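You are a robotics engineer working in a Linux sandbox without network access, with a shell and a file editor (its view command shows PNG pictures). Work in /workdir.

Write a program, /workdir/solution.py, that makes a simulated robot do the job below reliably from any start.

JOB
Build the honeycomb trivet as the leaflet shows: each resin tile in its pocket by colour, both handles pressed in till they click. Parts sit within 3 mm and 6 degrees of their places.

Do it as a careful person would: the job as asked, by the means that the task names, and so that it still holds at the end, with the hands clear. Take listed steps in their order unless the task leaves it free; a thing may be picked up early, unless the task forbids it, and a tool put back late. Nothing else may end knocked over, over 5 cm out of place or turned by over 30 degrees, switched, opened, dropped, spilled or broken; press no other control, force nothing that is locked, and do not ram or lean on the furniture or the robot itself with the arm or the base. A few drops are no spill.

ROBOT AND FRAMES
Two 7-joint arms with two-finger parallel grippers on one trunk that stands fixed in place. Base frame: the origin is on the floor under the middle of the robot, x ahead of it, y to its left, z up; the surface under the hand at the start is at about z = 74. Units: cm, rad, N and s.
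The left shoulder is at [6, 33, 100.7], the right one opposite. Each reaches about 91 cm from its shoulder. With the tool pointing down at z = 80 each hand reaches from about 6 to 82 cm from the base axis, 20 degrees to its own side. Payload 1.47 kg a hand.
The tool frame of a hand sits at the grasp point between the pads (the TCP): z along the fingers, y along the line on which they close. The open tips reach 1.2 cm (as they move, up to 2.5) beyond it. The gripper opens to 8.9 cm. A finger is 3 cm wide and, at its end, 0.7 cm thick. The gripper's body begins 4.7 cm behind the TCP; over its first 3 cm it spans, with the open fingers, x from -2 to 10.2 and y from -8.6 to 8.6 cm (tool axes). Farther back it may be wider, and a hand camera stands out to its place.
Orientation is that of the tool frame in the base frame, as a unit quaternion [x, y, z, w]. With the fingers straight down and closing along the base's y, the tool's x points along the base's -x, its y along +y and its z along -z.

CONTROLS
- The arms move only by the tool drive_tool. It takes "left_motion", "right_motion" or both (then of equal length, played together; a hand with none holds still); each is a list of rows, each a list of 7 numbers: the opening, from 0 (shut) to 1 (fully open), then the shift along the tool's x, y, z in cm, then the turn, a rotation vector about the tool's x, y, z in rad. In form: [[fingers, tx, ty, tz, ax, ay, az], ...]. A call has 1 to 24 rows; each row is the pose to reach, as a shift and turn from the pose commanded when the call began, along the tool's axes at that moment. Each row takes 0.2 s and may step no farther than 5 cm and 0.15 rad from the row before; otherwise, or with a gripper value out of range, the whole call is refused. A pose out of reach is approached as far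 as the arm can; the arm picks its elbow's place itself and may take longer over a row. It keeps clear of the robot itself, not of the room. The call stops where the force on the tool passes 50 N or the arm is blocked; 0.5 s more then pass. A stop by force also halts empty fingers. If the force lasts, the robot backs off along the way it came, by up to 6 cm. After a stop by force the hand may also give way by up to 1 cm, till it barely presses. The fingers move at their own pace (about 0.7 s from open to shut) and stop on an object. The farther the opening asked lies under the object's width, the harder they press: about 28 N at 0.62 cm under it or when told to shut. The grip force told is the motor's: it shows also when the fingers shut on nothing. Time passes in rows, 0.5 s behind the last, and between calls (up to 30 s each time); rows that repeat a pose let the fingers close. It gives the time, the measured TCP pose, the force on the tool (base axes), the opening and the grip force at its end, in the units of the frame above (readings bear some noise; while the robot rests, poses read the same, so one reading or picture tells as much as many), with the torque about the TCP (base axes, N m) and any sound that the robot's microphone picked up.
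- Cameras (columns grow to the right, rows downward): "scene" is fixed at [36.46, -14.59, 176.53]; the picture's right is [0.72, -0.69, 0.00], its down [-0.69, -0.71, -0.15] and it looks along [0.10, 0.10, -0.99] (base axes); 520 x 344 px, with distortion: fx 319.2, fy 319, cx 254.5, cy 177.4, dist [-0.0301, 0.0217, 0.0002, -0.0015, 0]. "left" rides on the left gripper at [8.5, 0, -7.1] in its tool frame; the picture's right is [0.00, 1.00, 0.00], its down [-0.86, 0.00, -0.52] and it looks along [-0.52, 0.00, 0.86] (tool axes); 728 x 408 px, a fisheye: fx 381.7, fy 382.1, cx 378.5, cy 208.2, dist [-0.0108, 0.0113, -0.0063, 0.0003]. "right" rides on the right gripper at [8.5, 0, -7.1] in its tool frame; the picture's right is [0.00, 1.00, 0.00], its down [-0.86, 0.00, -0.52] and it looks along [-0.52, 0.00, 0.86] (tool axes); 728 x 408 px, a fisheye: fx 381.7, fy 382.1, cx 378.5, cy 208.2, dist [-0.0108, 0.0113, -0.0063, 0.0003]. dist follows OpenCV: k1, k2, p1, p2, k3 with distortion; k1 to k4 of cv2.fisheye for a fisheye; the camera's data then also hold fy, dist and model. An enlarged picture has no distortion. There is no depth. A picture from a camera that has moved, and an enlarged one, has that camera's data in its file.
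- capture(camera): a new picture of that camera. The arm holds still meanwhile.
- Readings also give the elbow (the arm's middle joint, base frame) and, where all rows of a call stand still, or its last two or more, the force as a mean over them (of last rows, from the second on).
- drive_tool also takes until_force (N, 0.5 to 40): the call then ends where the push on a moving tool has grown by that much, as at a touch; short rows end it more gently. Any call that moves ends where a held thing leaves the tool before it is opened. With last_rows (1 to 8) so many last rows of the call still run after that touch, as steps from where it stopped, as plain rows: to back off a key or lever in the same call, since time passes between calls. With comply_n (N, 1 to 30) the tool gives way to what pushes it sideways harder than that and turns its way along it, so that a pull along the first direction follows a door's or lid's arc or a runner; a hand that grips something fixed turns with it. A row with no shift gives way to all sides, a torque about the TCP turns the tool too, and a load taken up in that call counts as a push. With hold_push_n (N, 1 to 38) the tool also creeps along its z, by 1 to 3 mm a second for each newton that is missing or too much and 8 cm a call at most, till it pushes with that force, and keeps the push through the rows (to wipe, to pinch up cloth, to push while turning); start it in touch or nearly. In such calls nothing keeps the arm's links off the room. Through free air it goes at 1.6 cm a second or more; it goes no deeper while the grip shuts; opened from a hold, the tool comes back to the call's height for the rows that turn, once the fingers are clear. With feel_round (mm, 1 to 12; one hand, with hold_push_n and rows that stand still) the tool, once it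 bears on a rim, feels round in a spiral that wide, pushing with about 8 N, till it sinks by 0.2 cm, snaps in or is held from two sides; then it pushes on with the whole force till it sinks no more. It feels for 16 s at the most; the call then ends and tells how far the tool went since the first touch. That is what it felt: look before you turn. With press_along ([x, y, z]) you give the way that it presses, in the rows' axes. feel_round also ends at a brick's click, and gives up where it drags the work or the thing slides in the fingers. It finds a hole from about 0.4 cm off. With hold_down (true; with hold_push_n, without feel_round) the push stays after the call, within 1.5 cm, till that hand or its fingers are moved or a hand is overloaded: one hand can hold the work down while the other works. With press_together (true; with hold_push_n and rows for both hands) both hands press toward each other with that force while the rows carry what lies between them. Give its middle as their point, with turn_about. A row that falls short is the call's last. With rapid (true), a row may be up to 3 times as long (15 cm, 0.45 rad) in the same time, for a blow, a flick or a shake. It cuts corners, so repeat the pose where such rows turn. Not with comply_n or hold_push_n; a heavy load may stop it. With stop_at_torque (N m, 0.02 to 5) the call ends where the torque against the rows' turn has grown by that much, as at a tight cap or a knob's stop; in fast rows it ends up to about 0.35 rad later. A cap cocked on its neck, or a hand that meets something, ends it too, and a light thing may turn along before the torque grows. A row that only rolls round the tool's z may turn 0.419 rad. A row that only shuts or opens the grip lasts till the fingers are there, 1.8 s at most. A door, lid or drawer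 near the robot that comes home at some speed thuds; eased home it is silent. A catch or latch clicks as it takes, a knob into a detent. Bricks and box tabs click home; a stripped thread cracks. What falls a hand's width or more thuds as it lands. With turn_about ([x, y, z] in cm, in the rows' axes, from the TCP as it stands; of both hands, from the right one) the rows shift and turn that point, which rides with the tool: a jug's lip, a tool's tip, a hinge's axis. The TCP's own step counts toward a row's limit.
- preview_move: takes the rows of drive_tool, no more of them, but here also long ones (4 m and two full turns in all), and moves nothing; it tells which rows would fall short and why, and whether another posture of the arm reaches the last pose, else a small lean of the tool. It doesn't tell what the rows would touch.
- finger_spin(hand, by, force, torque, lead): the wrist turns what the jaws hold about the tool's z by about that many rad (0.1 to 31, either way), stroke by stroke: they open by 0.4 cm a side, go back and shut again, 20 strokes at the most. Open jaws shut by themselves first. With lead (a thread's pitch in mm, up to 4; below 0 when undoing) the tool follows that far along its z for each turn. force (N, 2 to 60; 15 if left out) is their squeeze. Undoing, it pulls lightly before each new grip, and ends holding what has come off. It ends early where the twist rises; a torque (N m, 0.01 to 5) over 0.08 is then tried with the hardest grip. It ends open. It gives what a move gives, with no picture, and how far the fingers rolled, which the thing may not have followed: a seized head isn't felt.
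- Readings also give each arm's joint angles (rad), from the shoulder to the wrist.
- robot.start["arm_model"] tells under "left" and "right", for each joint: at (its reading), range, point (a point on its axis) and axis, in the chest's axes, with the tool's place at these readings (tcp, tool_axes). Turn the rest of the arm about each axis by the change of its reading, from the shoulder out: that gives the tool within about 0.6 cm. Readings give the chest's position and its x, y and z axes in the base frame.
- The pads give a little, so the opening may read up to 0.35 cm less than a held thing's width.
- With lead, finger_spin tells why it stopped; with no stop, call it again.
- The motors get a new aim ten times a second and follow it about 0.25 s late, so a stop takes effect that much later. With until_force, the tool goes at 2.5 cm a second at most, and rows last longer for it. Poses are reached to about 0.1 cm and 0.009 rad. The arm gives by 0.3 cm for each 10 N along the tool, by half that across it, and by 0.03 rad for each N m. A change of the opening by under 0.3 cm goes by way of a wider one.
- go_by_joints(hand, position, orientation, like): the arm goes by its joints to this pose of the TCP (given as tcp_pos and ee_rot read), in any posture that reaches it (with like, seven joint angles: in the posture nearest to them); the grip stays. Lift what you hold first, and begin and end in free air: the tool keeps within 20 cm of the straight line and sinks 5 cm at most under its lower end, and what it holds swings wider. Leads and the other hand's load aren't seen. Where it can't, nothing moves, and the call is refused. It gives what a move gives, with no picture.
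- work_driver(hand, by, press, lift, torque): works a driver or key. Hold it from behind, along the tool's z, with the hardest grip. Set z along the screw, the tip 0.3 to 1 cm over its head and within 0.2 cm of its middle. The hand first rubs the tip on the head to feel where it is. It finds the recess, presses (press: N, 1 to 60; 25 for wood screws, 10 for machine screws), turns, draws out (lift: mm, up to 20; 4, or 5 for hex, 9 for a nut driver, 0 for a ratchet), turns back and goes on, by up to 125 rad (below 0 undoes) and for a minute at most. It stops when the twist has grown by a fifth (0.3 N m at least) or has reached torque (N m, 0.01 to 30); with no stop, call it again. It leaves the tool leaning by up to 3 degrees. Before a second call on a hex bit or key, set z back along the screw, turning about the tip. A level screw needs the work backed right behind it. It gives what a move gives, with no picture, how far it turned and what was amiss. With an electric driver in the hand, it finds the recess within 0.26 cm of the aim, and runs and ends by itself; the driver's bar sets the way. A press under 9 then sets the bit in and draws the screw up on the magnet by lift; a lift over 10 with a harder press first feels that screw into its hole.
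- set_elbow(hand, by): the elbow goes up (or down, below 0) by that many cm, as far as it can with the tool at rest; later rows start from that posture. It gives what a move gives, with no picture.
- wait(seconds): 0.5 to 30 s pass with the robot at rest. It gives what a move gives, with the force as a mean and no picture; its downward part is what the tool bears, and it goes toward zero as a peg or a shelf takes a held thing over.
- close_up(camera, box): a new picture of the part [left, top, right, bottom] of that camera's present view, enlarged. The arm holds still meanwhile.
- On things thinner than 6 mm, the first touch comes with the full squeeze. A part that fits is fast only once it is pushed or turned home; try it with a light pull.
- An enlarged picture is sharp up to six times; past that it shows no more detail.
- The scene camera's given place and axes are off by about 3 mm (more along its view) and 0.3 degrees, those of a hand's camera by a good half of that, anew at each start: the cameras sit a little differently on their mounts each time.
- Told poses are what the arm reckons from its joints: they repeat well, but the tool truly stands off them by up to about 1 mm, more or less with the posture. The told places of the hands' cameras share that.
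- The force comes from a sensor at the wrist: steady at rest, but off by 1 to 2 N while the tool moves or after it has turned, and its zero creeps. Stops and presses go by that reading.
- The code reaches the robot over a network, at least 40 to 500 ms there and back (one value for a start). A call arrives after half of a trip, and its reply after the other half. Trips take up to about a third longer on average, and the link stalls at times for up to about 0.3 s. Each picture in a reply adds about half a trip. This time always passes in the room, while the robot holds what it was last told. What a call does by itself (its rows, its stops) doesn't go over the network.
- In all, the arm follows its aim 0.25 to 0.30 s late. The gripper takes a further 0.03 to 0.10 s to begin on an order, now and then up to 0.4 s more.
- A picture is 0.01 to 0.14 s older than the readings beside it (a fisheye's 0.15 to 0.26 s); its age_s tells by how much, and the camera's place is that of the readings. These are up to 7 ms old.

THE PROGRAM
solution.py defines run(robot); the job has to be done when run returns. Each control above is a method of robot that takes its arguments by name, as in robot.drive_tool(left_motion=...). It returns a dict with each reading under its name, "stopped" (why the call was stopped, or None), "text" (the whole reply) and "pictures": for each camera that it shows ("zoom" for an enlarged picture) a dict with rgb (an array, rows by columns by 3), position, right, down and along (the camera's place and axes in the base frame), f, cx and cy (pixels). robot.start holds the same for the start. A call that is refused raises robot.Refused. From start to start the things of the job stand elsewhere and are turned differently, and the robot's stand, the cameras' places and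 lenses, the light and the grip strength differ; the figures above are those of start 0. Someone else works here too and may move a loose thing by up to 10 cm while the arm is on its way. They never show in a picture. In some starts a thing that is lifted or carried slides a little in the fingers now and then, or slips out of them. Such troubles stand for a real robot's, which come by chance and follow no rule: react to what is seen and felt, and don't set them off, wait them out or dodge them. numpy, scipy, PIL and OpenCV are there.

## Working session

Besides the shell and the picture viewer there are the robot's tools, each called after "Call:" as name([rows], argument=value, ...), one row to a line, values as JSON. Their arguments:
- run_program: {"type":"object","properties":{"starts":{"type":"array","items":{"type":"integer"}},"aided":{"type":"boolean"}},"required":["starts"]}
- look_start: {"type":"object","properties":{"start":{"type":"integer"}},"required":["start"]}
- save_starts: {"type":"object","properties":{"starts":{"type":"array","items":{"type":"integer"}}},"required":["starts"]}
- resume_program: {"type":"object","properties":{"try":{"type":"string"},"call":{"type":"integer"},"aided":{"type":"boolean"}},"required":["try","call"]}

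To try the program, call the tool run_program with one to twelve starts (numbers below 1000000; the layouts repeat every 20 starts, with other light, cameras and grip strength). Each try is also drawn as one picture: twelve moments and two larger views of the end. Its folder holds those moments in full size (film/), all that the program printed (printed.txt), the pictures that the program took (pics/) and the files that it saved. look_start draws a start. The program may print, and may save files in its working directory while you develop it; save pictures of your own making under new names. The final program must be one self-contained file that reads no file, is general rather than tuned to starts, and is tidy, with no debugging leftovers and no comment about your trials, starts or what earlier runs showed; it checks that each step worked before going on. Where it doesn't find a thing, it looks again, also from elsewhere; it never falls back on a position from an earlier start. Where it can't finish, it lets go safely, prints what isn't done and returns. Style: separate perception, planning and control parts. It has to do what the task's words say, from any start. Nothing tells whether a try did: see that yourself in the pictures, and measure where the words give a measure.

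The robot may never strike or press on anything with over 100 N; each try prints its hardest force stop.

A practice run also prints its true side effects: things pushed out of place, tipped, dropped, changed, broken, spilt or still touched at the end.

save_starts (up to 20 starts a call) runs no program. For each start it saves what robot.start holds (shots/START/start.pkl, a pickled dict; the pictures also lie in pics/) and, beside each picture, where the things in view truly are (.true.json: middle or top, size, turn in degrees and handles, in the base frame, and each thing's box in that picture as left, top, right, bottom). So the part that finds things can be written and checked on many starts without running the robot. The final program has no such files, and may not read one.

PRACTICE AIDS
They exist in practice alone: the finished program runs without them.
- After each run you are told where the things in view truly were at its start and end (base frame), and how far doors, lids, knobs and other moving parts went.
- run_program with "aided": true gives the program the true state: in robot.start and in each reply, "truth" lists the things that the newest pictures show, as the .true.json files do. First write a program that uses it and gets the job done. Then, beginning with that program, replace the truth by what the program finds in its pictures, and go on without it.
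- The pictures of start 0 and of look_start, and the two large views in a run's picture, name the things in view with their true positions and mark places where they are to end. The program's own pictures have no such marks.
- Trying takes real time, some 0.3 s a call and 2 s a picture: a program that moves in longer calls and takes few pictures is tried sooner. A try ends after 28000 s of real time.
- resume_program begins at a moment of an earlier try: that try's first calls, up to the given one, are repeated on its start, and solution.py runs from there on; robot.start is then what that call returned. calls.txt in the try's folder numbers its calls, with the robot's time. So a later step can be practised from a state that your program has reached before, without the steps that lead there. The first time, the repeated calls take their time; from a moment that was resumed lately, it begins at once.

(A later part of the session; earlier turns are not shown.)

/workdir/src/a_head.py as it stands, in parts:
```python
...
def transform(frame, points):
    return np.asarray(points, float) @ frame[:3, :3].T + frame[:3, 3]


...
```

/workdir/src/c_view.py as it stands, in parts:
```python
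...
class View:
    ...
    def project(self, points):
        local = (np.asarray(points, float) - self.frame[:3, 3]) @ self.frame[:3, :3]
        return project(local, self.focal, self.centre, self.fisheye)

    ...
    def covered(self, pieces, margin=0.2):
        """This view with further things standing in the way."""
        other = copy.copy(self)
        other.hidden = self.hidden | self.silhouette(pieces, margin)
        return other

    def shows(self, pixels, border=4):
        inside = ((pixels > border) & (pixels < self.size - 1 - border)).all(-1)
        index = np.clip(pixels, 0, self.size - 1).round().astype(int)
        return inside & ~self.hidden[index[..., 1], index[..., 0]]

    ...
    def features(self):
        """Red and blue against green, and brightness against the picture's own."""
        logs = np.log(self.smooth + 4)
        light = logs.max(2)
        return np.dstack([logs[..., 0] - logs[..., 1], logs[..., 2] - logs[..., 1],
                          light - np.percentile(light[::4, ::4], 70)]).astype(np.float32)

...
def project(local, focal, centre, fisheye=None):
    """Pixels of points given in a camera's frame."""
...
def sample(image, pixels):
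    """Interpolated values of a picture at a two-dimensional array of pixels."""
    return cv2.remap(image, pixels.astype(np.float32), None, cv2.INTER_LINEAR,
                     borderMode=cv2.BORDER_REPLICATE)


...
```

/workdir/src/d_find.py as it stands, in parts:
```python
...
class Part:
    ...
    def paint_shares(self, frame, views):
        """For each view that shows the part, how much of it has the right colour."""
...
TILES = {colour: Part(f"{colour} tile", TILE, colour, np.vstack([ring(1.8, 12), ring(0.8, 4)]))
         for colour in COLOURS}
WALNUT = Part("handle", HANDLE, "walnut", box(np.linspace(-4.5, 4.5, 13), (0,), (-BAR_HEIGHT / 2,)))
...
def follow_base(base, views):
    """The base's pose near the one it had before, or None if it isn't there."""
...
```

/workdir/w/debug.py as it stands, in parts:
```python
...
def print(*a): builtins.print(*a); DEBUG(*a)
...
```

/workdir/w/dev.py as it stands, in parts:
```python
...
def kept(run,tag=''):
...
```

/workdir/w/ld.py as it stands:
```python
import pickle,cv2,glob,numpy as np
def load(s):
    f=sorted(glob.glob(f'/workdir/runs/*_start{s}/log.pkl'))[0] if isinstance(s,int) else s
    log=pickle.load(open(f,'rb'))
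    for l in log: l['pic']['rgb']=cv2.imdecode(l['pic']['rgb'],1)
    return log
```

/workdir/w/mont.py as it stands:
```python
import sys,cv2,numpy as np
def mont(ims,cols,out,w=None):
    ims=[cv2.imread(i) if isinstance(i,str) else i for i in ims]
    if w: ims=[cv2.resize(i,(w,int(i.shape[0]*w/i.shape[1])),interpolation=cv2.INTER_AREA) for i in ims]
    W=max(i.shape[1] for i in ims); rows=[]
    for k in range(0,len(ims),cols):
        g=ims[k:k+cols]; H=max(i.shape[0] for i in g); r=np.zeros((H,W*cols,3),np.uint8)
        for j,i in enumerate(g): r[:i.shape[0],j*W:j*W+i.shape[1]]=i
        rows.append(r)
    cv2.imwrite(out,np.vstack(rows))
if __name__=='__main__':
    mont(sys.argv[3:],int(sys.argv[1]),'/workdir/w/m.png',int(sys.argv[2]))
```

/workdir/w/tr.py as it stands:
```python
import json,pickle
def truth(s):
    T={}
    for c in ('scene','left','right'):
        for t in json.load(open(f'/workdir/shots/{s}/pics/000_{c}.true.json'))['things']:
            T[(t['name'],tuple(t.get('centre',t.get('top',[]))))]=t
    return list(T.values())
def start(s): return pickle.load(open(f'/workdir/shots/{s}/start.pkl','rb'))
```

Call:
run_program(starts=[102,107,111,105,106,113,116,118])

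```text
start 102: the program ran to its end; ended at 585 s after 360 calls; force stops 0; side effects: none; picture: runs/013_start102/film.png
truly, at the start (base frame, cm): trivet base middle [59.0, -6.0, 75.3], turned -90.0 degrees; red resin tile middle [72.0, 14.2, 75.9], turned 151.0 degrees; blue resin tile middle [60.7, -24.9, 75.9], turned -18.0 degrees; orange resin tile middle [41.7, 25.7, 75.0], turned -11.0 degrees; green resin tile middle [54.2, 11.1, 75.9], turned -102.0 degrees; black resin tile middle [71.2, -25.8, 75.9], turned -107.0 degrees; purple resin tile middle [39.1, -26.3, 75.0], turned -133.0 degrees; yellow resin tile middle [63.1, 18.1, 75.9], turned -159.0 degrees; walnut handle middle [65.8, 27.6, 75.0], turned 62.0 degrees; walnut handle middle [67.0, -34.7, 77.1], turned -90.0 degrees; four-tile board middle [62.3, 17.5, 74.9], turned -90.0 degrees; three-tile board middle [62.5, -30.2, 74.9], turned -90.0 degrees; orange t-shirt middle [65.3, 38.3, 77.1], its own corners (two of the hem, then the upper outer ends) [[62.0, 37.3, 74.7], [64.9, 36.8, 74.1], [71.7, 30.0, 74.1], [62.9, 48.2, 74.2]], the middle of its top edge [70.0, 41.0, 74.2], 21% lying open
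truly, at the end (base frame, cm): trivet base middle [59.0, -6.0, 75.3], turned -90.0 degrees; red resin tile middle [59.1, -11.5, 76.9], turned 90.0 degrees; blue resin tile middle [63.9, -8.7, 76.9], turned -30.0 degrees; orange resin tile middle [63.8, -3.2, 76.9], turned -30.0 degrees; green resin tile middle [59.1, -0.5, 76.9], turned -90.0 degrees; black resin tile middle [54.2, -3.3, 76.9], turned -90.0 degrees; purple resin tile middle [54.3, -8.7, 76.9], turned -90.0 degrees; yellow resin tile middle [59.1, -6.0, 76.9], turned -150.0 degrees; walnut handle middle [59.0, 4.7, 77.9], turned -90.0 degrees; walnut handle middle [59.0, -16.7, 77.9], turned -90.0 degrees; jig jaw middle [54.2, 56.7, 74.6], turned 90.0 degrees; jig jaw middle [62.5, 57.4, 74.6], turned -90.0 degrees; orange t-shirt middle [65.3, 38.3, 77.1], its own corners (two of the hem, then the upper outer ends) [[62.0, 37.3, 74.7], [64.9, 36.8, 74.1], [71.7, 30.0, 74.1], [62.9, 48.2, 74.2]], the middle of its top edge [70.0, 41.0, 74.2], 21% lying open; pink polishing cloth middle [69.7, -50.2, 76.5], its own corners [[72.6, -60.1, 74.7], [63.9, -56.0, 74.7], [64.2, -40.9, 75.1], [72.1, -44.1, 74.5]], 30% lying open; clamp knob middle [70.0, 57.0, 75.0], turned 90.0 degrees; laundry basket middle [74.0, -50.5, 79.0], turned -90.0 degrees
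The trivet is built.

start 107: the program ran to its end; ended at 719 s after 422 calls; force stops 0; side effects: none; picture: runs/013_start107/film.png
truly, at the start (base frame, cm): trivet base middle [52.2, -3.1, 75.3], turned 0.0 degrees; red resin tile middle [65.7, 17.0, 75.9], turned -94.0 degrees; blue resin tile middle [57.3, -20.2, 75.9], turned -76.0 degrees; orange resin tile middle [46.9, 33.0, 75.5], turned 36.0 degrees; green resin tile middle [42.5, 18.0, 75.5], turned -3.0 degrees; black resin tile middle [67.3, -23.7, 75.9], turned 14.0 degrees; purple resin tile middle [46.0, -24.0, 75.9], turned 159.0 degrees; yellow resin tile middle [57.1, 19.0, 75.9], turned -6.0 degrees; walnut handle middle [65.6, 23.2, 75.7], turned -72.0 degrees; walnut handle middle [61.8, -29.0, 77.1], turned -90.0 degrees; four-tile board middle [57.4, 21.9, 74.9], turned -94.0 degrees; orange t-shirt middle [60.3, 43.3, 77.1], its own corners (two of the hem, then the upper outer ends) [[57.0, 42.3, 74.7], [59.9, 41.8, 74.1], [66.5, 34.9, 74.1], [57.9, 53.2, 74.2]], the middle of its top edge [65.0, 46.0, 74.2], 21% lying open; three-tile board middle [57.3, -24.5, 74.9], turned -90.0 degrees; trivet leaflet middle [85.2, 7.2, 87.3], turned -86.0 degrees
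truly, at the end (base frame, cm): trivet base middle [52.2, -3.1, 75.3], turned 0.0 degrees; red resin tile middle [57.8, -3.2, 76.9], turned -60.0 degrees; blue resin tile middle [55.0, 1.6, 76.9], turned 0.0 degrees; orange resin tile middle [49.5, 1.6, 76.9], turned 60.0 degrees; green resin tile middle [46.8, -3.2, 76.9], turned 60.0 degrees; black resin tile middle [49.5, -7.9, 76.9], turned 0.0 degrees; purple resin tile middle [54.9, -7.9, 76.9], turned -60.0 degrees; yellow resin tile middle [52.3, -3.1, 76.9], turned 0.0 degrees; walnut handle middle [62.9, -3.1, 77.9], turned 0.0 degrees; walnut handle middle [41.5, -3.1, 77.9], turned -180.0 degrees; orange t-shirt middle [60.3, 43.3, 77.1], its own corners (two of the hem, then the upper outer ends) [[57.0, 42.3, 74.7], [59.9, 41.8, 74.1], [66.5, 34.9, 74.1], [57.9, 53.2, 74.2]], the middle of its top edge [65.0, 46.0, 74.2], 21% lying open; pink polishing cloth middle [64.7, -45.2, 76.5], its own corners [[67.6, -55.1, 74.7], [58.9, -51.0, 74.7], [59.2, -35.9, 75.1], [67.1, -39.1, 74.5]], 30% lying open; clamp knob middle [65.0, 62.0, 75.0], turned 90.0 degrees; laundry basket middle [69.0, -45.5, 79.0], turned -90.0 degrees; blue polishing cloth middle [73.6, -45.5, 76.4], its own corners [[75.3, -40.0, 74.5], [68.4, -36.6, 74.5], [69.3, -52.5, 74.5], [79.1, -55.1, 74.7]], 31% lying open
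Setback: the right hand's move ended early: stopped in row 3 (right hand): the held thing left the tool; the commanded pose is now the measured one.
Setback: the right hand's move ended early: stopped in row 7 (right hand): the held thing left the tool; the commanded pose is now the measured one.
Setback: the left hand's move ended early: stopped in row 4 (left hand): the held thing left the tool; the commanded pose is now the measured one.
The trivet is built.

start 111: the program ran to its end; ended at 584 s after 354 calls; force stops 0; side effects: none; picture: runs/013_start111/film.png
truly, at the start (base frame, cm): trivet base middle [54.3, -6.6, 75.3], turned -88.0 degrees; red resin tile middle [73.7, 21.3, 75.0], turned -135.0 degrees; blue resin tile middle [57.3, -25.2, 75.9], turned -76.0 degrees; orange resin tile middle [44.3, 28.8, 75.0], turned 133.0 degrees; green resin tile middle [44.2, 15.0, 75.7], turned 135.0 degrees; black resin tile middle [68.4, -28.6, 75.9], turned -176.0 degrees; purple resin tile middle [49.5, -26.8, 75.9], turned 83.0 degrees; yellow resin tile middle [57.3, 13.2, 75.9], turned -79.0 degrees; walnut handle middle [61.2, 27.9, 75.3], turned -125.0 degrees; walnut handle middle [61.8, -34.0, 77.1], turned -90.0 degrees; four-tile board middle [57.3, 17.5, 74.9], turned -90.0 degrees; three-tile board middle [57.3, -29.5, 74.9], turned -90.0 degrees; orange t-shirt middle [60.3, 38.3, 77.1], its own corners (two of the hem, then the upper outer ends) [[57.0, 37.3, 74.7], [59.9, 36.8, 74.1], [66.6, 30.0, 74.1], [57.9, 48.2, 74.2]], the middle of its top edge [65.0, 41.0, 74.2], 21% lying open
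truly, at the end (base frame, cm): trivet base middle [54.3, -6.6, 75.3], turned -88.0 degrees; red resin tile middle [54.5, -12.1, 76.9], turned 152.0 degrees; blue resin tile middle [59.2, -9.2, 76.9], turned -88.0 degrees; orange resin tile middle [59.0, -3.7, 76.9], turned -148.0 degrees; green resin tile middle [54.1, -1.1, 76.9], turned 152.0 degrees; black resin tile middle [49.5, -4.0, 76.9], turned -88.0 degrees; purple resin tile middle [49.7, -9.5, 76.9], turned 152.0 degrees; yellow resin tile middle [54.4, -6.6, 76.9], turned -88.0 degrees; walnut handle middle [54.0, 4.1, 77.9], turned -88.0 degrees; walnut handle middle [54.7, -17.3, 77.9], turned -88.0 degrees; jig jaw middle [49.2, 56.6, 74.6], turned 90.0 degrees; jig jaw middle [57.5, 57.4, 74.6], turned -90.0 degrees; pink polishing cloth middle [64.7, -50.2, 76.5], its own corners [[67.6, -60.1, 74.7], [58.9, -56.0, 74.7], [59.2, -40.9, 75.1], [67.1, -44.1, 74.5]], 30% lying open; orange t-shirt middle [60.3, 38.3, 77.1], its own corners (two of the hem, then the upper outer ends) [[57.0, 37.3, 74.7], [59.9, 36.8, 74.1], [66.6, 30.0, 74.1], [57.9, 48.2, 74.2]], the middle of its top edge [65.0, 41.0, 74.2], 21% lying open; clamp knob middle [65.0, 57.0, 75.0], turned 90.0 degrees; laundry basket middle [69.0, -50.5, 79.0], turned -90.0 degrees
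The trivet is built.

start 105: the program ran to its end; ended at 885 s after 473 calls; force stops 0; side effects: none; picture: runs/013_start105/film.png
truly, at the start (base frame, cm): trivet base middle [65.6, -6.9, 75.3], turned -88.0 degrees; red resin tile middle [76.0, 11.9, 75.9], turned -95.0 degrees; blue resin tile middle [67.3, -25.2, 75.9], turned -76.0 degrees; orange resin tile middle [62.6, 21.7, 75.9], turned -108.0 degrees; green resin tile middle [50.5, 17.2, 75.0], turned 78.0 degrees; black resin tile middle [76.0, -25.2, 75.9], turned -107.0 degrees; purple resin tile middle [47.8, -23.4, 75.0], turned 168.0 degrees; yellow resin tile middle [68.0, 10.9, 75.9], turned 84.0 degrees; walnut handle middle [73.8, 21.1, 76.8], turned 179.0 degrees; walnut handle middle [71.8, -34.0, 77.1], turned -90.0 degrees; four-tile board middle [67.7, 17.0, 74.9], turned -95.0 degrees; orange t-shirt middle [70.3, 38.3, 77.1], its own corners (two of the hem, then the upper outer ends) [[67.0, 37.3, 74.7], [69.9, 36.8, 74.1], [76.5, 29.9, 74.1], [67.9, 48.2, 74.2]], the middle of its top edge [75.0, 41.0, 74.2], 21% lying open; jig jaw middle [59.2, 56.7, 74.6], turned 90.0 degrees
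truly, at the end (base frame, cm): trivet base middle [65.6, -6.9, 75.3], turned -88.0 degrees; red resin tile middle [65.8, -12.4, 76.9], turned -88.0 degrees; blue resin tile middle [70.4, -9.5, 76.9], turned -88.0 degrees; orange resin tile middle [70.3, -4.0, 76.9], turned -88.0 degrees; green resin tile middle [65.4, -1.3, 76.9], turned 92.0 degrees; black resin tile middle [60.7, -4.4, 76.9], turned 32.0 degrees; purple resin tile middle [61.0, -9.8, 76.9], turned -148.0 degrees; yellow resin tile middle [65.6, -7.0, 76.9], turned 92.0 degrees; walnut handle middle [65.2, 3.8, 77.9], turned 92.0 degrees; walnut handle middle [65.9, -17.6, 77.9], turned -88.0 degrees; jig jaw middle [59.2, 56.7, 74.6], turned 90.0 degrees; jig jaw middle [67.5, 57.4, 74.6], turned -90.0 degrees; orange t-shirt middle [70.3, 38.3, 77.1], its own corners (two of the hem, then the upper outer ends) [[67.0, 37.3, 74.7], [69.9, 36.8, 74.1], [76.5, 29.9, 74.1], [67.9, 48.2, 74.2]], the middle of its top edge [75.0, 41.0, 74.2], 21% lying open; pink polishing cloth middle [74.7, -50.2, 76.5], its own corners [[77.6, -60.1, 74.7], [68.9, -56.0, 74.7], [69.2, -40.9, 75.1], [77.1, -44.1, 74.5]], 30% lying open
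Setback: the orange tile isn't where it was.
Setback: the right hand's move ended early: stopped in row 8 (right hand): the held thing left the tool; the commanded pose is now the measured one.
The trivet is built.

start 106: the program ran to its end; ended at 1226 s after 627 calls; force stops 0; side effects: none; picture: runs/013_start106/film.png
truly, at the start (base frame, cm): trivet base middle [64.5, -5.0, 75.3], turned -1.0 degrees; red resin tile middle [77.3, 12.8, 75.9], turned -123.0 degrees; blue resin tile middle [67.7, -26.9, 75.9], turned 78.0 degrees; orange resin tile middle [51.1, 28.7, 75.0], turned -17.0 degrees; green resin tile middle [46.1, 12.2, 75.0], turned 99.0 degrees; black resin tile middle [76.2, -24.9, 75.9], turned -105.0 degrees; purple resin tile middle [58.8, -20.9, 75.7], turned -77.0 degrees; yellow resin tile middle [67.3, 13.2, 75.9], turned -79.0 degrees; walnut handle middle [69.7, 23.0, 76.4], turned -177.0 degrees; walnut handle middle [72.3, -33.8, 77.1], turned -88.0 degrees
truly, at the end (base frame, cm): trivet base middle [64.6, -4.9, 75.3], turned -1.0 degrees; red resin tile middle [70.0, -5.0, 76.9], turned -121.0 degrees; blue resin tile middle [67.4, -0.2, 76.9], turned 179.0 degrees; orange resin tile middle [62.0, -0.1, 76.9], turned -1.0 degrees; green resin tile middle [59.0, -4.8, 76.9], turned -121.0 degrees; black resin tile middle [61.8, -9.6, 76.9], turned 59.0 degrees; purple resin tile middle [67.2, -9.7, 76.9], turned 59.0 degrees; yellow resin tile middle [64.6, -4.9, 76.9], turned -61.0 degrees; walnut handle middle [53.9, -4.7, 77.9], turned 179.0 degrees; walnut handle middle [75.3, -5.1, 77.9], turned -1.0 degrees; jig jaw middle [59.2, 56.7, 74.6], turned 90.0 degrees; jig jaw middle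 [67.5, 57.4, 74.6], turned -90.0 degrees; orange t-shirt middle [70.3, 38.3, 77.1], its own corners (two of the hem, then the upper outer ends) [[67.0, 37.3, 74.7], [69.9, 36.8, 74.1], [76.5, 29.9, 74.1], [67.9, 48.2, 74.2]], the middle of its top edge [75.0, 41.0, 74.2], 21% lying open; pink polishing cloth middle [74.7, -50.2, 76.5], its own corners [[77.6, -60.1, 74.7], [68.9, -56.0, 74.7], [69.2, -40.9, 75.1], [77.1, -44.1, 74.5]], 30% lying open
Not in place: handle.

start 113: the program ran to its end; ended at 1131 s after 677 calls; force stops 0; side effects: none; picture: runs/013_start113/film.png
truly, at the start (base frame, cm): trivet base middle [58.3, 1.1, 75.3], turned 12.0 degrees; red resin tile middle [71.0, 18.2, 75.9], turned -90.0 degrees; blue resin tile middle [62.3, -22.1, 75.9], turned 36.0 degrees; orange resin tile middle [55.1, 28.8, 75.9], turned 154.0 degrees; green resin tile middle [54.5, 19.5, 75.9], turned 5.0 degrees; black resin tile middle [77.2, -30.9, 75.5], turned 89.0 degrees; purple resin tile middle [49.9, -25.7, 75.9], turned 66.0 degrees; yellow resin tile middle [62.3, 18.2, 75.9], turned -79.0 degrees; walnut handle middle [66.8, 27.0, 77.1], turned -90.0 degrees; walnut handle middle [66.8, -29.0, 77.1], turned -90.0 degrees; jig jaw middle [54.2, 61.7, 74.6], turned 90.0 degrees; three-tile board middle [62.3, -24.5, 74.9], turned -90.0 degrees; jig jaw middle [62.5, 62.4, 74.6], turned -90.0 degrees
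truly, at the end (base frame, cm): trivet base middle [58.1, 1.2, 75.3], turned 12.0 degrees; red resin tile middle [63.5, 2.4, 76.9], turned -48.0 degrees; blue resin tile middle [59.9, 6.5, 76.9], turned 131.0 degrees; orange resin tile middle [54.5, 5.3, 76.9], turned 132.0 degrees; green resin tile middle [52.7, 0.2, 76.9], turned 12.0 degrees; black resin tile middle [56.5, -3.9, 76.9], turned -168.0 degrees; purple resin tile middle [61.8, -2.9, 76.9], turned 72.0 degrees; yellow resin tile middle [58.2, 1.2, 76.9], turned -108.0 degrees; walnut handle middle [68.6, 3.4, 77.9], turned -168.0 degrees; walnut handle middle [47.7, -1.0, 77.9], turned -169.0 degrees; jig jaw middle [54.2, 61.7, 74.6], turned 90.0 degrees; jig jaw middle [62.5, 62.4, 74.6], turned -90.0 degrees; orange t-shirt middle [65.3, 43.3, 77.1], its own corners (two of the hem, then the upper outer ends) [[62.0, 42.3, 74.7], [64.9, 41.8, 74.1], [71.5, 34.9, 74.1], [62.9, 53.2, 74.2]], the middle of its top edge [70.0, 46.0, 74.2], 21% lying open; pink polishing cloth middle [69.7, -45.2, 76.5], its own corners [[72.6, -55.1, 74.7], [63.9, -51.0, 74.7], [64.2, -35.9, 75.1], [72.1, -39.1, 74.5]], 30% lying open; clamp knob middle [70.0, 62.0, 75.0], turned 90.0 degrees; laundry basket middle [74.0, -45.5, 79.0], turned -90.0 degrees
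Not in place: handle.

start 116: the program ran to its end; ended at 578 s after 351 calls; force stops 0; side effects: none; picture: runs/013_start116/film.png
truly, at the start (base frame, cm): trivet base middle [59.0, -0.5, 75.3], turned 91.0 degrees; red resin tile middle [73.7, 11.2, 75.0], turned -51.0 degrees; blue resin tile middle [67.3, -20.2, 75.9], turned -76.0 degrees; orange resin tile middle [54.3, 30.2, 75.8], turned 128.0 degrees; green resin tile middle [50.0, 18.6, 75.0], turned -121.0 degrees; black resin tile middle [76.2, -9.2, 75.0], turned -40.0 degrees; purple resin tile middle [51.9, -26.5, 75.0], turned -113.0 degrees; yellow resin tile middle [60.7, 19.4, 75.9], turned -73.0 degrees; walnut handle middle [71.8, 27.0, 77.1], turned -90.0 degrees; walnut handle middle [71.8, -29.0, 77.1], turned -90.0 degrees; jig jaw middle [59.2, 61.7, 74.6], turned 90.0 degrees; jig jaw middle [67.5, 62.4, 74.6], turned -90.0 degrees; clamp knob middle [75.0, 62.0, 75.0], turned 90.0 degrees; three-tile board middle [67.3, -24.5, 74.9], turned -90.0 degrees; orange t-shirt middle [70.3, 43.3, 77.1], its own corners (two of the hem, then the upper outer ends) [[67.0, 42.3, 74.7], [69.9, 41.8, 74.1], [76.5, 34.9, 74.1], [67.9, 53.2, 74.2]], the middle of its top edge [75.0, 46.0, 74.2], 21% lying open
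truly, at the end (base frame, cm): trivet base middle [59.0, -0.5, 75.3], turned 91.0 degrees; red resin tile middle [58.9, 5.0, 76.9], turned 31.0 degrees; blue resin tile middle [54.2, 2.1, 76.9], turned -89.0 degrees; orange resin tile middle [54.4, -3.3, 76.9], turned -89.0 degrees; green resin tile middle [59.2, -6.0, 76.9], turned -149.0 degrees; black resin tile middle [63.9, -3.1, 76.9], turned -89.0 degrees; purple resin tile middle [63.7, 2.4, 76.9], turned -28.0 degrees; yellow resin tile middle [59.0, -0.5, 76.9], turned -88.0 degrees; walnut handle middle [58.8, 10.2, 77.9], turned -88.0 degrees; walnut handle middle [59.3, -11.2, 77.9], turned -89.0 degrees; jig jaw middle [59.2, 61.7, 74.6], turned 90.0 degrees; jig jaw middle [67.5, 62.4, 74.6], turned -90.0 degrees; orange t-shirt middle [70.3, 43.3, 77.1], its own corners (two of the hem, then the upper outer ends) [[67.0, 42.3, 74.7], [69.9, 41.8, 74.1], [76.5, 34.9, 74.1], [67.9, 53.2, 74.2]], the middle of its top edge [75.0, 46.0, 74.2], 21% lying open
The trivet is built.

start 118: the program ran to its end; ended at 577 s after 361 calls; force stops 0; side effects: none; picture: runs/013_start118/film.png
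truly, at the start (base frame, cm): trivet base middle [64.5, 4.1, 75.3], turned -95.0 degrees; red resin tile middle [75.4, 25.0, 75.9], turned -59.0 degrees; blue resin tile middle [67.7, -15.1, 75.9], turned -78.0 degrees; orange resin tile middle [60.7, 32.2, 75.9], turned 74.0 degrees; green resin tile middle [46.8, 22.4, 75.0], turned -115.0 degrees; black resin tile middle [76.4, -15.3, 75.9], turned -109.0 degrees; purple resin tile middle [55.5, -20.0, 75.9], turned 167.0 degrees; yellow resin tile middle [67.3, 23.2, 75.9], turned -79.0 degrees; walnut handle middle [71.8, 32.0, 77.1], turned -90.0 degrees; walnut handle middle [72.0, -24.0, 77.1], turned -92.0 degrees; four-tile board middle [67.3, 27.5, 74.9], turned -90.0 degrees; orange t-shirt middle [70.3, 48.3, 77.1], its own corners (two of the hem, then the upper outer ends) [[67.0, 47.3, 74.7], [69.9, 46.8, 74.1], [76.5, 39.9, 74.1], [67.9, 58.2, 74.2]], the middle of its top edge [75.0, 51.0, 74.2], 21% lying open; three-tile board middle [67.6, -19.4, 74.9], turned -92.0 degrees; pink polishing cloth middle [74.7, -40.2, 76.5], its own corners [[77.6, -50.1, 74.7], [68.9, -46.0, 74.7], [69.2, -30.9, 75.1], [77.1, -34.1, 74.5]], 30% lying open; jig jaw middle [59.2, 66.7, 74.6], turned 90.0 degrees; laundry basket middle [79.0, -40.5, 79.0], turned -90.0 degrees
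truly, at the end (base frame, cm): trivet base middle [64.5, 4.1, 75.3], turned -95.0 degrees; red resin tile middle [64.0, -1.4, 76.9], turned -155.0 degrees; blue resin tile middle [69.1, 1.0, 76.9], turned -95.0 degrees; orange resin tile middle [69.6, 6.5, 76.9], turned 145.0 degrees; green resin tile middle [65.0, 9.6, 76.9], turned -95.0 degrees; black resin tile middle [60.0, 7.3, 76.9], turned 25.0 degrees; purple resin tile middle [59.6, 1.9, 76.9], turned -155.0 degrees; yellow resin tile middle [64.5, 4.1, 76.9], turned -95.0 degrees; walnut handle middle [65.5, 14.8, 77.9], turned -95.0 degrees; walnut handle middle [63.6, -6.5, 77.9], turned -95.0 degrees; jig jaw middle [59.2, 66.7, 74.6], turned 90.0 degrees; orange t-shirt middle [70.3, 48.3, 77.1], its own corners (two of the hem, then the upper outer ends) [[67.0, 47.3, 74.7], [69.9, 46.8, 74.1], [76.5, 39.9, 74.1], [67.9, 58.2, 74.2]], the middle of its top edge [75.0, 51.0, 74.2], 21% lying open
Setback: the left hand's move ended early: stopped in row 1 (left hand): the held thing left the tool; the commanded pose is now the measured one.
The trivet is built.
```

```bash
cd /workdir/runs; awk '/^> handle/{f=1} f' 013_start106/debug.txt | head -42 | cut -c1-130; echo; awk '/^> handle/{f=1} f' 013_start113/debug.txt | head -32 | cut -c1-130
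```

```text
> handle right lean 0.66 0.0 2.07
 pre [ 0.02  0.   -0.06 -0.    0.   -0.  ] 1.0 22
 grip 1.59 [-0.03  0.03  0.01]
 held [ 0.07  0.06  0.03  0.   -0.   -0.01] 1.0 10
 base [ 0.   -0.06  0.34] 0.78 76
 touch [ 0.21  0.08 -0.33  0.    0.    0.  ]
  ~ drive_tool snap stopped in row 3 (right hand): it sank and bears again, or is held from two sides; the commanded pose is now t
 in [-0.12 -0.16  0.3  -0.01  0.01 -0.01]
 base [-0.19  0.08 -0.29] 0.98 172
  at black tile [ 0.03  0.03  0.04 -0.    0.   -0.  ] 0.79
  at handle [-0.01 -0.03 -0.   -0.   -0.    0.  ] 0.79
> handle left lean 0.14 0.0 0.0
 pre [ 0.03  0.1  -0.05 -0.    0.    0.  ] 0.95 20
 grip 1.59 [-0.   -0.04  0.01]
 held [ 0.08 -0.1  -0.04 -0.   -0.01  0.  ] 1.0 7
 base [ 0.18  0.   -0.03] 1.0 68
 touch [-0.02 -0.02 -0.5  -0.    0.    0.  ]
  ~ drive_tool snap stopped in row 3 (left hand): it sank and bears again, or is held from two sides; the commanded pose is now th
 in [-0.02  0.03  0.01  0.   -0.    0.  ]
 base [ 0.01 -0.04 -0.02] 1.0 150
  at handle [ 0.    0.01  0.04  0.   -0.   -0.01] 0.84
 base [-0.19  0.03  0.01] 0.98 153
  at red tile [ 0.03 -0.    0.02  0.    0.    0.  ] 0.84
  at handle [-0.01 -0.03 -0.   -0.   -0.    0.  ] 0.83
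  at handle [-0.01 -0.    0.04 -0.   -0.   -0.01] 0.84
> handle left lean 0.0 0.0 0.0
 pre [ 0.04 -0.15 -0.03 -0.   -0.    0.  ] 1.0 20
 grip 1.59 [-0.05  0.06  0.06]
  ~ drive_tool pop None
 held [ 0.   -0.02  0.01 -0.   -0.    0.  ] 1.0 7
 base [ 0.19  0.04 -0.01] 1.0 67
 touch [ 0.03 -0.06 -0.53 -0.   -0.    0.  ]
  ~ drive_tool snap stopped in row 3 (left hand): it sank and bears again, or is held from two sides; the commanded pose is now th
 in [-0.03  0.03 -0.02 -0.   -0.    0.  ]
 base [-0.01 -0.06 -0.04] 1.0 150
 base [-0.2   0.02  0.04] 0.88 153
  at red tile [ 0.02 -0.01  0.02  0.    0.    0.  ] 0.82
  at handle [-0.01 -0.03 -0.   -0.   -0.    0.  ] 0.82
  at handle [-0.01 -0.    0.04 -0.    0.   -0.  ] 0.85
> handle left lean 0.0 0.0 0.0
 pre [-0.01 -0.18 -0.02 -0.   -0.    0.  ] 1.0 20
 grip 1.59 [-0.    0.07 -0.04]

> handle left lean 0.15 0.0 0.23
 pre [ 0.    0.06 -0.11  0.   -0.    0.  ] 1.0 21
 grip 1.6 [-0.03 -0.01 -0.01]
 held [ 0.04  0.06 -0.01 -0.   -0.    0.  ] 0.93 8
 base [-0.05 -0.06 -0.06] 0.98 77
  ~ drive_tool snap stopped in row 9 (left hand): the force on the tool changed by as much as was asked; the commanded pose now li
 touch [ 0.01 -0.   -0.08 -0.    0.   -0.  ]
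 base [0.03 0.06 0.07] 0.84 160
  at red tile [0.02 0.   0.04 0.   0.   0.  ] 0.79
  at handle [-0.    0.06  0.1  -0.   -0.    0.  ] 0.85
> handle right lean 0.0 0.0 0.72
 pre [ 0.04  0.02 -0.03 -0.   -0.   -0.  ] 1.0 20
 grip 1.6 [0.   0.   0.02]
 held [-0.03  0.04  0.04  0.   -0.   -0.  ] 1.0 7
 base [ 0.08 -0.11 -0.02] 0.98 63
  ~ drive_tool snap stopped in row 9 (right hand): the force on the tool changed by as much as was asked; the commanded pose now l
 touch [-0.03  0.01  0.08 -0.    0.   -0.  ]
 base [ 0.02  0.08 -0.04] 0.92 150
  at red tile [-0.05  0.03 -0.04 -0.02 -0.06  0.02] 0.78
  at purple tile [ 0.03 -0.02 -0.    0.    0.   -0.  ] 0.83
  at black tile [ 0.03  0.04  0.03 -0.    0.    0.  ] 0.82
  at green tile [-0.04  0.05  0.11 -0.   -0.   -0.  ] 0.81
  at handle [-0.05  0.01  0.02 -0.01 -0.02  0.02] 0.71
  at handle [-0.01 -0.   -0.01  0.    0.    0.  ] 0.84
 base [-0.09  0.02  0.05] 1.0 146
  at red tile [0.04 0.01 0.02 0.   0.   0.01] 0.79
handle True [47.84 -1.12 79.83] 0.0 0.77 [0.92 0.36]
> handle left lean 0.0 0.0 0.0
 pre [ 0.06  0.12  0.02 -0.   -0.    0.  ] 0.99 20
 grip 1.6 [-0.02 -0.06  0.03]
  ~ drive_tool pop None
 held [-0.02 -0.    0.02  0.   -0.   -0.  ] 1.0 8
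```

```bash
cd /workdir/runs; for s in 107 105 118; do echo == $s; grep -B6 -A5 "Setback" 013_start$s/debug.txt | grep -v "  ~ drive_tool None" | cut -c1-110; done
```

```text
== 107
> blue tile right lean 0.0 0.0 0.19
 pre [-0.02  0.04 -0.03 -0.   -0.   -0.  ] 1.0 32
 grip 4.81 [-0.08 -0.01 -0.06]
 held [-0.03  0.04 -0.37 -0.   -0.    0.  ] 0.98 18
 base [0.08 0.02 0.01] 0.94 192
Setback: the right hand's move ended early: stopped in row 3 (right hand): the held thing left the tool; the c
 base [ 0.01 -0.01  0.02] 0.98 302
 press [ 0.1  -0.02  0.12 -0.    0.   -0.  ] [ 0.06  0.02  0.02 -0.    0.   -0.  ]
 base [-0.08 -0.02 -0.03] 0.99 308
  at orange tile [ 0.02 -0.04  0.07 -0.    0.    0.01] 0.81
> red tile left lean 0.0 0.0 0.18
--
 base [-0.01  0.02 -0.  ] 0.99 217
  at red tile [ 0.08 -0.04 -0.    0.    0.    0.  ] 0.78
> green tile right lean 0.23 0.63 2.65
 pre [ 0.   -0.03 -0.06  0.   -0.   -0.  ] 0.98 32
 grip 4.81 [0.01 0.01 0.02]
Setback: the right hand's move ended early: stopped in row 7 (right hand): the held thing left the tool; the c
 base [-0.02 -0.02 -0.01] 0.98 204
  at red tile [ 0.08 -0.05 -0.01  0.    0.   -0.  ] 0.77
  at black tile [ 0.06  0.01 -0.01 -0.    0.    0.  ] 0.84
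  at green tile [-0.06  0.02  0.28 -0.02 -0.07 -0.07] 0.45
green tile True [46.67 -3.22 78.48] 0.23 0.96 [0.58 0.95]
--
  at green tile [-0.13  0.04  0.32 -0.06 -0.05  0.05] 0.43
green tile True [46.97 -3.4  78.43] 0.21 0.92 [0.81 0.4 ]
> green tile left lean 0.21 0.63 2.65
 pre [-0.06  0.01  0.04 -0.   -0.   -0.01] 0.92 32
 grip 4.81 [ 0.01 -0.03  0.01]
Setback: the left hand's move ended early: stopped in row 4 (left hand): the held thing left the tool; the com
 base [-0.01 -0.    0.02] 1.0 204
 press [ 0.05 -0.01  0.11 -0.    0.    0.01] [ 0.07 -0.02  0.01  0.   -0.    0.01]
 base [-0.08 -0.04  0.01] 1.0 186
  at orange tile [ 0.02 -0.03  0.06 -0.    0.   -0.  ] 0.79
> handle left lean 0.42 0.0 0.0
== 105
 held [-0.03  0.03  0.07  0.    0.   -0.  ] 0.93 18
 base [-0.02  0.01  0.04] 0.93 228
 in [ 0.05  0.01 -0.01 -0.   -0.   -0.  ] 0.0
 base [ 0.02 -0.01 -0.03] 0.98 371
> orange tile left lean 0.31 0.0 0.43
 pre [-0.04  0.18  0.03  0.   -0.    0.  ] 0.11 32
Setback: the orange tile isn't where it was.
orange tile False [64.61 22.65 76.23] 1.6 0.17 [0. 0.]
 base [-0.12  0.11 -0.  ] 0.8 374
orange tile True [64.2  13.38 76.96] 0.0 0.94 [1.   0.64]
> orange tile right lean 0.3 0.0 0.36
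 pre [-0.07 -0.14 -0.02  0.    0.   -0.  ] 0.96 32
--
 base [-0.05 -0.04 -0.03] 0.85 298
  at red tile [ 0.03  0.02 -0.02  0.   -0.   -0.  ] 0.82
> purple tile right lean 0.0 0.0 0.18
 pre [-0.02  0.06 -0.   -0.    0.    0.  ] 1.0 32
 grip 4.8 [-0.01  0.01  0.  ]
Setback: the right hand's move ended early: stopped in row 8 (right hand): the held thing left the tool; the c
 base [ 0.01 -0.01  0.01] 0.96 275
  at red tile [ 0.03  0.02 -0.02  0.   -0.   -0.  ] 0.79
  at purple tile [ 0.01 -0.02 -0.07  0.14 -0.03  0.02] 0.54
purple tile False [60.95 -9.73 76.92] 0.08 0.65 [0. 0.]
 base [ 0.01 -0.02  0.01] 0.8 296
== 118
purple tile True [ 55.57 -20.05  76.92] 0.0 0.99 [1. 1.]
handle True [ 72.05 -24.04  78.98] 0.01 0.91 [1.   0.92]
> yellow tile left lean 0.0 0.0 0.05
 pre [-0.07  0.05 -0.03  0.    0.   -0.  ] 0.92 32
 grip 4.8 [ 0.   -0.01  0.05]
Setback: the left hand's move ended early: stopped in row 1 (left hand): the held thing left the tool; the com
yellow tile True [67.15 23.24 76.9 ] 0.0 0.94 [1.   0.93]
> yellow tile left lean 0.0 0.0 0.05
 pre [-0.04  0.05 -0.01 -0.   -0.    0.  ] 0.94 32
 grip 4.8 [-0.02 -0.02  0.02]
 held [ 0.02  0.02  0.01 -0.    0.    0.  ] 0.98 18
```

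```bash
cd /workdir/runs; grep -A22 "^> green" 013_start107/debug.txt | head -30 | grep -v "  at [rbo]"| cut -c1-120; echo; grep -A16 "^purple tile False" 013_start105/debug.txt | cut -c1-110; grep -h "^ touch\|^ in.*\]$" 013_start{102,107,111,105,116,118}/debug.txt | cut -c1-60; grep -h " press\| slid\| worked" 013*/debug.txt | cut -c1-100
```

```text
> green tile right lean 0.23 0.63 2.65
 pre [ 0.   -0.03 -0.06  0.   -0.   -0.  ] 0.98 32
 grip 4.81 [0.01 0.01 0.02]
  ~ drive_tool None stopped in row 7 (right hand): the held thing left the tool; the commanded pose is now the measured 
Setback: the right hand's move ended early: stopped in row 7 (right hand): the held thing left the tool; the commanded p
 base [-0.02 -0.02 -0.01] 0.98 204
  at green tile [-0.06  0.02  0.28 -0.02 -0.07 -0.07] 0.45
green tile True [46.67 -3.22 78.48] 0.23 0.96 [0.58 0.95]
 press [ 0.   -0.08 -0.57 -0.    0.    0.  ] [ 0.04 -0.06  0.56 -0.23 -0.06  0.8 ]
 slid [ 0.03  0.01 -0.48 -0.    0.   -0.25]
 worked [-0.14 -0.14 -0.53  0.    0.   -0.26]
 base [-0.06 -0.01  0.01] 1.0 192
  at yellow tile [ 0.05  0.01  0.06 -0.    0.    0.  ] 0.81
  at green tile [-0.01 -0.01 -0.05 -0.11 -0.12  0.02] 0.52
 press [ 0.01 -0.04 -0.52  0.    0.   -0.  ] [-0.01 -0.01 -0.05 -0.11 -0.12  0.02]
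 slid [ 0.   -0.07 -0.53  0.    0.    0.02]
 worked [ 0.33 -0.2  -0.5   0.   -0.01  0.02]
 base [-0.01 -0.   -0.03] 1.0 186
--
> green tile left lean 0.21 0.63 2.65
 pre [-0.06  0.01  0.04 -0.   -0.   -0.01] 0.92 32
 grip 4.81 [ 0.01 -0.03  0.01]
  ~ drive_tool None stopped in row 4 (left hand): the held thing left the tool; the commanded pose is now the measured o
Setback: the left hand's move ended early: stopped in row 4 (left hand): the held thing left the tool; the commanded pos
 base [-0.01 -0.    0.02] 1.0 204

purple tile False [60.95 -9.73 76.92] 0.08 0.65 [0. 0.]
 base [ 0.01 -0.02  0.01] 0.8 296
  at red tile [ 0.03  0.02 -0.02  0.   -0.   -0.  ] 0.79
purple tile True [ 54.22 -15.9   76.  ] 0.0 0.95 [1. 1.]
> purple tile right lean 0.3 0.0 0.72
 pre [-0.03  0.06 -0.03 -0.    0.   -0.  ] 0.79 31
 grip 4.8 [-0.01  0.04 -0.05]
 held [-0.09  0.04  0.03  0.    0.   -0.  ] 0.98 18
 base [ 0.05  0.05 -0.05] 0.98 88
 in [-0.01 -0.01  0.    0.   -0.    0.  ] 0.0
 base [-0.03 -0.04 -0.03] 0.99 261
  at red tile [ 0.02  0.05  0.06 -0.04  0.01 -0.02] 0.83
> black tile right lean 0.16 0.0 0.2
 pre [-0.01  0.06 -0.04  0.   -0.   -0.  ] 1.0 32
 grip 4.8 [ 0.07  0.02 -0.08]
 held [-0.03  0.04  0.01  0.   -0.   -0.  ] 0.95 18
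 base [-0.04  0.01  0.07] 1.0 111
 touch [-0.08  0.05  0.04  0.   -0.    0.  ]
 touch [-0.09  0.   -0.42  0.    0.    0.  ]
 in [-0.03  0.02  0.07  0.   -0.   -0.  ]
 touch [ 0.    0.02 -0.01 -0.   -0.   -0.  ]
 touch [-0.03  0.02  0.    0.   -0.   -0.  ]
 touch [ 0.01  0.02 -0.51 -0.    0.    0.  ]
 in [ 0.02 -0.03  0.01 -0.01 -0.01  0.  ]
 touch [ 0.01 -0.02 -0.51  0.   -0.   -0.  ]
 in [-0.01  0.02  0.03 -0.   -0.01 -0.  ]
 touch [-0.   -0.02 -0.55 -0.   -0.   -0.  ]
 in [-0.09  0.03  0.08  0.    0.01 -0.  ]
 touch [-0.04  0.06 -0.03 -0.    0.    0.  ]
 touch [ 0.03  0.05 -0.5   0.   -0.    0.  ]
 in [-0.07 -0.03  0.06 -0.    0.01 -0.01]
 touch [-0.02  0.01 -0.55  0.   -0.    0.01]
 in [-0.09 -0.01  0.03 -0.    0.    0.01]
 touch [-0.03  0.03 -0.03 -0.   -0.    0.  ]
 touch [-0.07  0.05  0.08  0.   -0.    0.  ]
 press [-0.04 -0.04  0.05  0.    0.    0.  ] [-0.02  0.07  0.01 -0.   -0.   -0.  ]
 press [ 0.05 -0.01  0.05  0.    0.    0.  ] [-0.04 -0.02  0.04 -0.   -0.    0.  ]
 press [ 0.01 -0.06  0.05  0.   -0.    0.01] [-0.05 -0.02  0.02 -0.    0.    0.01]
 press [ 0.1  -0.02  0.12 -0.    0.   -0.  ] [ 0.06  0.02  0.02 -0.    0.   -0.  ]
 press [ 0.   -0.08 -0.57 -0.    0.    0.  ] [ 0.04 -0.06  0.56 -0.23 -0.06  0.8 ]
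 slid [ 0.03  0.01 -0.48 -0.    0.   -0.25]
 worked [-0.14 -0.14 -0.53  0.    0.   -0.26]
 press [ 0.01 -0.04 -0.52  0.    0.   -0.  ] [-0.01 -0.01 -0.05 -0.11 -0.12  0.02]
 slid [ 0.   -0.07 -0.53  0.    0.    0.02]
 worked [ 0.33 -0.2  -0.5   0.   -0.01  0.02]
 press [ 0.05 -0.01  0.11 -0.    0.    0.01] [ 0.07 -0.02  0.01  0.   -0.    0.01]
 press [ 0.02 -0.03  0.17 -0.    0.   -0.  ] [-0.01 -0.04  0.01 -0.   -0.    0.01]
 press [-0.02 -0.07  0.08  0.01 -0.   -0.  ] [-0.01  0.05  0.03 -0.    0.    0.01]
 press [-0.01  0.01  0.05 -0.   -0.   -0.  ] [-0.03 -0.03  0.02  0.   -0.   -0.01]
 press [-0.05 -0.04  0.05  0.    0.    0.  ] [ 0.04  0.01  0.05 -0.    0.    0.  ]
 press [-0.01 -0.07  0.09  0.    0.   -0.  ] [-0.03  0.06 -0.02 -0.   -0.   -0.  ]
```

```bash
cd /workdir/w; cat > t15.py <<'E'
from dev import *
rows=[]
ims=[]
for r in sorted(glob.glob('/workdir/runs/013*')):
    r=r.split('/')[-1]
    K=kept(r,'check')
    for k in K[-2:]:
        V=k['views']; b=follow_base(k['base'],[v.covered(k['blocks']) for v in V])
        out=[]
        for n,seat in k['seats']:
            p=TILES.get(n.split()[0],WALNUT); sh=p.paint_shares(b@seat,V)
            if max(sh)<0.7:
                ft=[np.median(sample(v.features,v.project(transform(b@seat,p.spots))[None])[0],0) for v in V]
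                out.append((n,np.round(sh,2).tolist(),[(int(np.degrees(np.arctan2(b_,a))),round(float(np.hypot(a,b_)),2),round(float(l),1)) for a,b_,l in ft]))
        print(r,*out)
    if r[-3:] in('106','113'): ims+=[v.rgb[:,:,::-1] for v in K[-1]['views']]
mont(ims,4,'m.png',480)
E
OMP_NUM_THREADS=1 python t15.py | sed 's/\([0-9]\.[0-9][0-9]\)[0-9]*/\1/g'
```

```text
013_start102
013_start102
013_start105
013_start105
013_start106
013_start106 ('black tile', [0.31, 0.17], [(149, 0.2, -1.0), (152, 0.22, -1.3)]) ('handle', [0.15, 0.05], [(-34, 0.1, -0.3), (-37, 0.06, -0.5)])
013_start107
013_start107 ('handle', [0.68, 0.17], [(-29, 0.16, -0.5), (-29, 0.12, -0.3)])
013_start111
013_start111
013_start113 ('handle', [0.23, 0.18], [(-25, 0.23, -0.2), (-24, 0.21, -0.2)]) ('handle', [0.0, 0.0], [(0, 0.11, -0.4), (19, 0.07, -0.2)])
013_start113 ('handle', [0.37, 0.18], [(-25, 0.23, -0.2), (-24, 0.21, -0.2)]) ('handle', [0.02, 0.0], [(-3, 0.12, -0.4), (29, 0.06, -0.3)])
013_start116
013_start116
013_start118
013_start118
```

View /workdir/w/m.png

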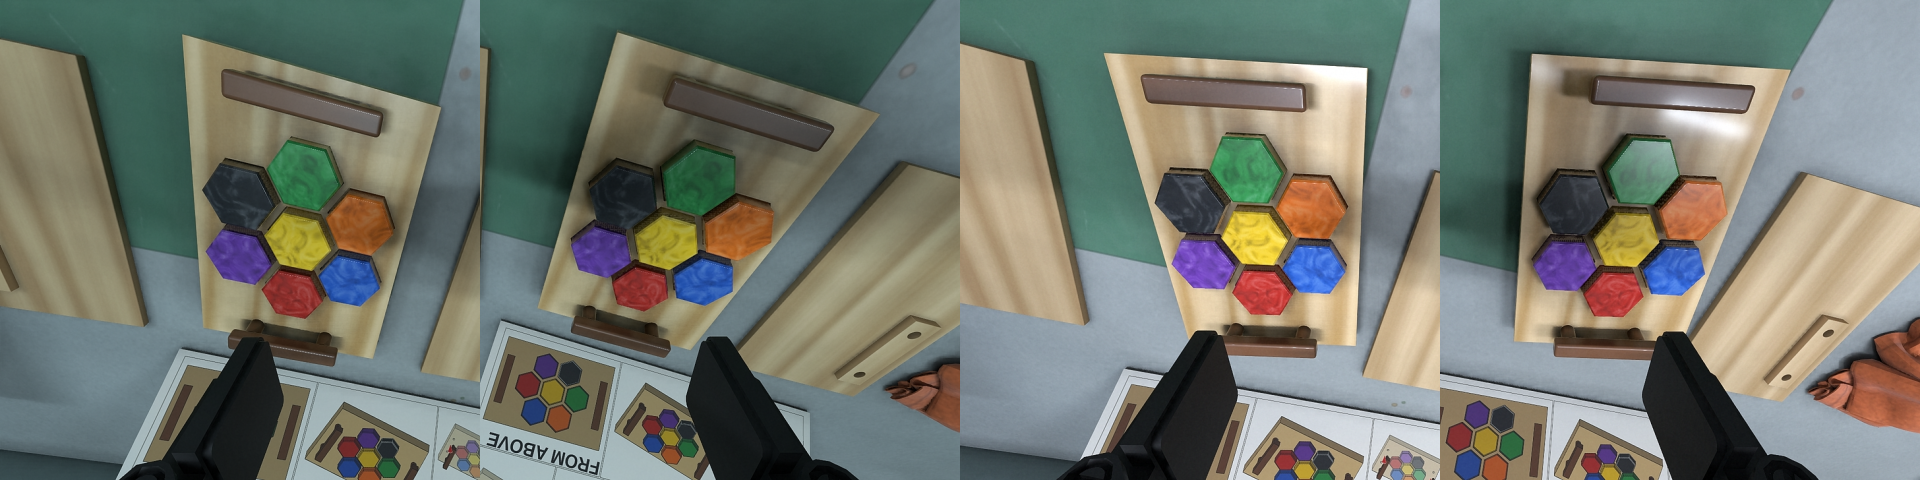

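```bash
cd /workdir/w; cat > t16.py <<'E'
from dev import *
def cast(V):
    F=np.vstack([v.features[::4,::4][~v.hidden[::4,::4]] for v in V]); F=F[F[:,2]>-0.5][:,:2]
    c=np.zeros(2)
    for r in (0.25,0.15,0.1): c=np.median(F[np.linalg.norm(F-c,axis=1)<r],0)
    return c
D={}
for r in sorted(glob.glob('/workdir/runs/01[23]*')):
    r=r.split('/')[-1]
    V=kept(r,'survey')[0]['views']; cs=[cast(V[:6]),cast(V[6:])]
    print(r,cs[0].round(2),cs[1].round(2),np.std([cast([v]) for v in V[:6]],0).round(3))
    seen=set()
    for k in kept(r,'exam')[:10]:
        if k['frame'] is None: continue
        p=TILES.get(k['part'].split()[0],WALNUT)
        for i,v in enumerate(V):
            px=v.project(transform(k['frame'],p.spots))
            if v.shows(px).all() and np.linalg.norm((v.frame-k['frame'])[:2,3])<28:
                D.setdefault(p.paint,[]).append(np.r_[np.median(sample(v.features,px[None])[0],0),cs[i//6]])
im=np.full((800,1600,3),255,np.uint8)
C=dict(red=(0,0,255),orange=(0,128,255),yellow=(0,200,200),green=(0,160,0),blue=(255,0,0),purple=(200,0,160),black=(0,0,0),walnut=(60,80,130))
for n,d in D.items():
    d=np.array(d); print(n,len(d),d[:,:2].mean(0).round(2),d[:,:2].std(0).round(3),(d[:,:2]-d[:,3:]).mean(0).round(2),(d[:,:2]-d[:,3:]).std(0).round(3),np.percentile(d[:,2],[2,50,98]).round(2))
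    for o,q in ((400,d[:,:2]),(1200,d[:,:2]-d[:,3:])):
        for a,b in q: cv2.circle(im,(int(o+a*280),int(400-b*280)),2,C[n],-1)
for o in (400,1200):
    for rr in (0.2,0.4): cv2.circle(im,(o,400),int(rr*280),(180,180,180))
cv2.imwrite('m.png',im); pickle.dump(D,open('col.pkl','wb'))
E
OMP_NUM_THREADS=1 python t16.py
```

```text
012_start12 [-0.04 -0.01] [-0.03  0.02] [0.002 0.002]
012_start19 [-0.   -0.03] [-0.07  0.02] [0.001 0.002]
012_start7 [-0.14  0.04] [-0.08  0.  ] [0.004 0.004]
013_start102 [-0.01  0.01] [-0.06  0.03] [0.002 0.002]
013_start105 [-0.   -0.04] [-0.03 -0.04] [0.002 0.001]
013_start106 [-0.15  0.05] [-0.05 -0.  ] [0.002 0.001]
013_start107 [-0.01 -0.03] [-0.09  0.02] [0.003 0.003]
013_start111 [-0.11  0.02] [-0.07  0.01] [0.003 0.002]
013_start113 [-0.07  0.06] [-0.08  0.06] [0.002 0.002]
013_start116 [-0.   -0.01] [-0.01  0.01] [0.002 0.002]
013_start118 [-0.04 -0.  ] [-0.07 -0.01] [0.003 0.002]
walnut 66 [ 0.23 -0.18] [0.068 0.062] [ 0.29 -0.19] [0.054 0.055] [-0.92 -0.45  0.26]
orange 38 [ 0.49 -0.5 ] [0.124 0.234] [ 0.54 -0.51] [0.109 0.227] [0.07 0.26 0.39]
red 22 [ 1.   -0.08] [0.087 0.038] [ 1.06 -0.09] [0.073 0.016] [-0.3  -0.01  0.19]
yellow 49 [ 0.15 -1.05] [0.048 0.192] [ 0.2  -1.05] [0.019 0.184] [0.04 0.23 0.36]
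green 45 [-0.5  -0.37] [0.311 0.137] [-0.45 -0.38] [0.308 0.137] [-0.31 -0.07  0.28]
purple 43 [0.31 0.58] [0.124 0.335] [0.37 0.57] [0.129 0.333] [-0.37  0.05  0.34]
black 27 [-0.07  0.06] [0.034 0.018] [-0.01  0.04] [0.019 0.008] [-1.4  -0.97 -0.65]
blue 44 [-0.48  0.57] [0.092 0.075] [-0.42  0.56] [0.09 0.08] [-0.08  0.14  0.36]
```

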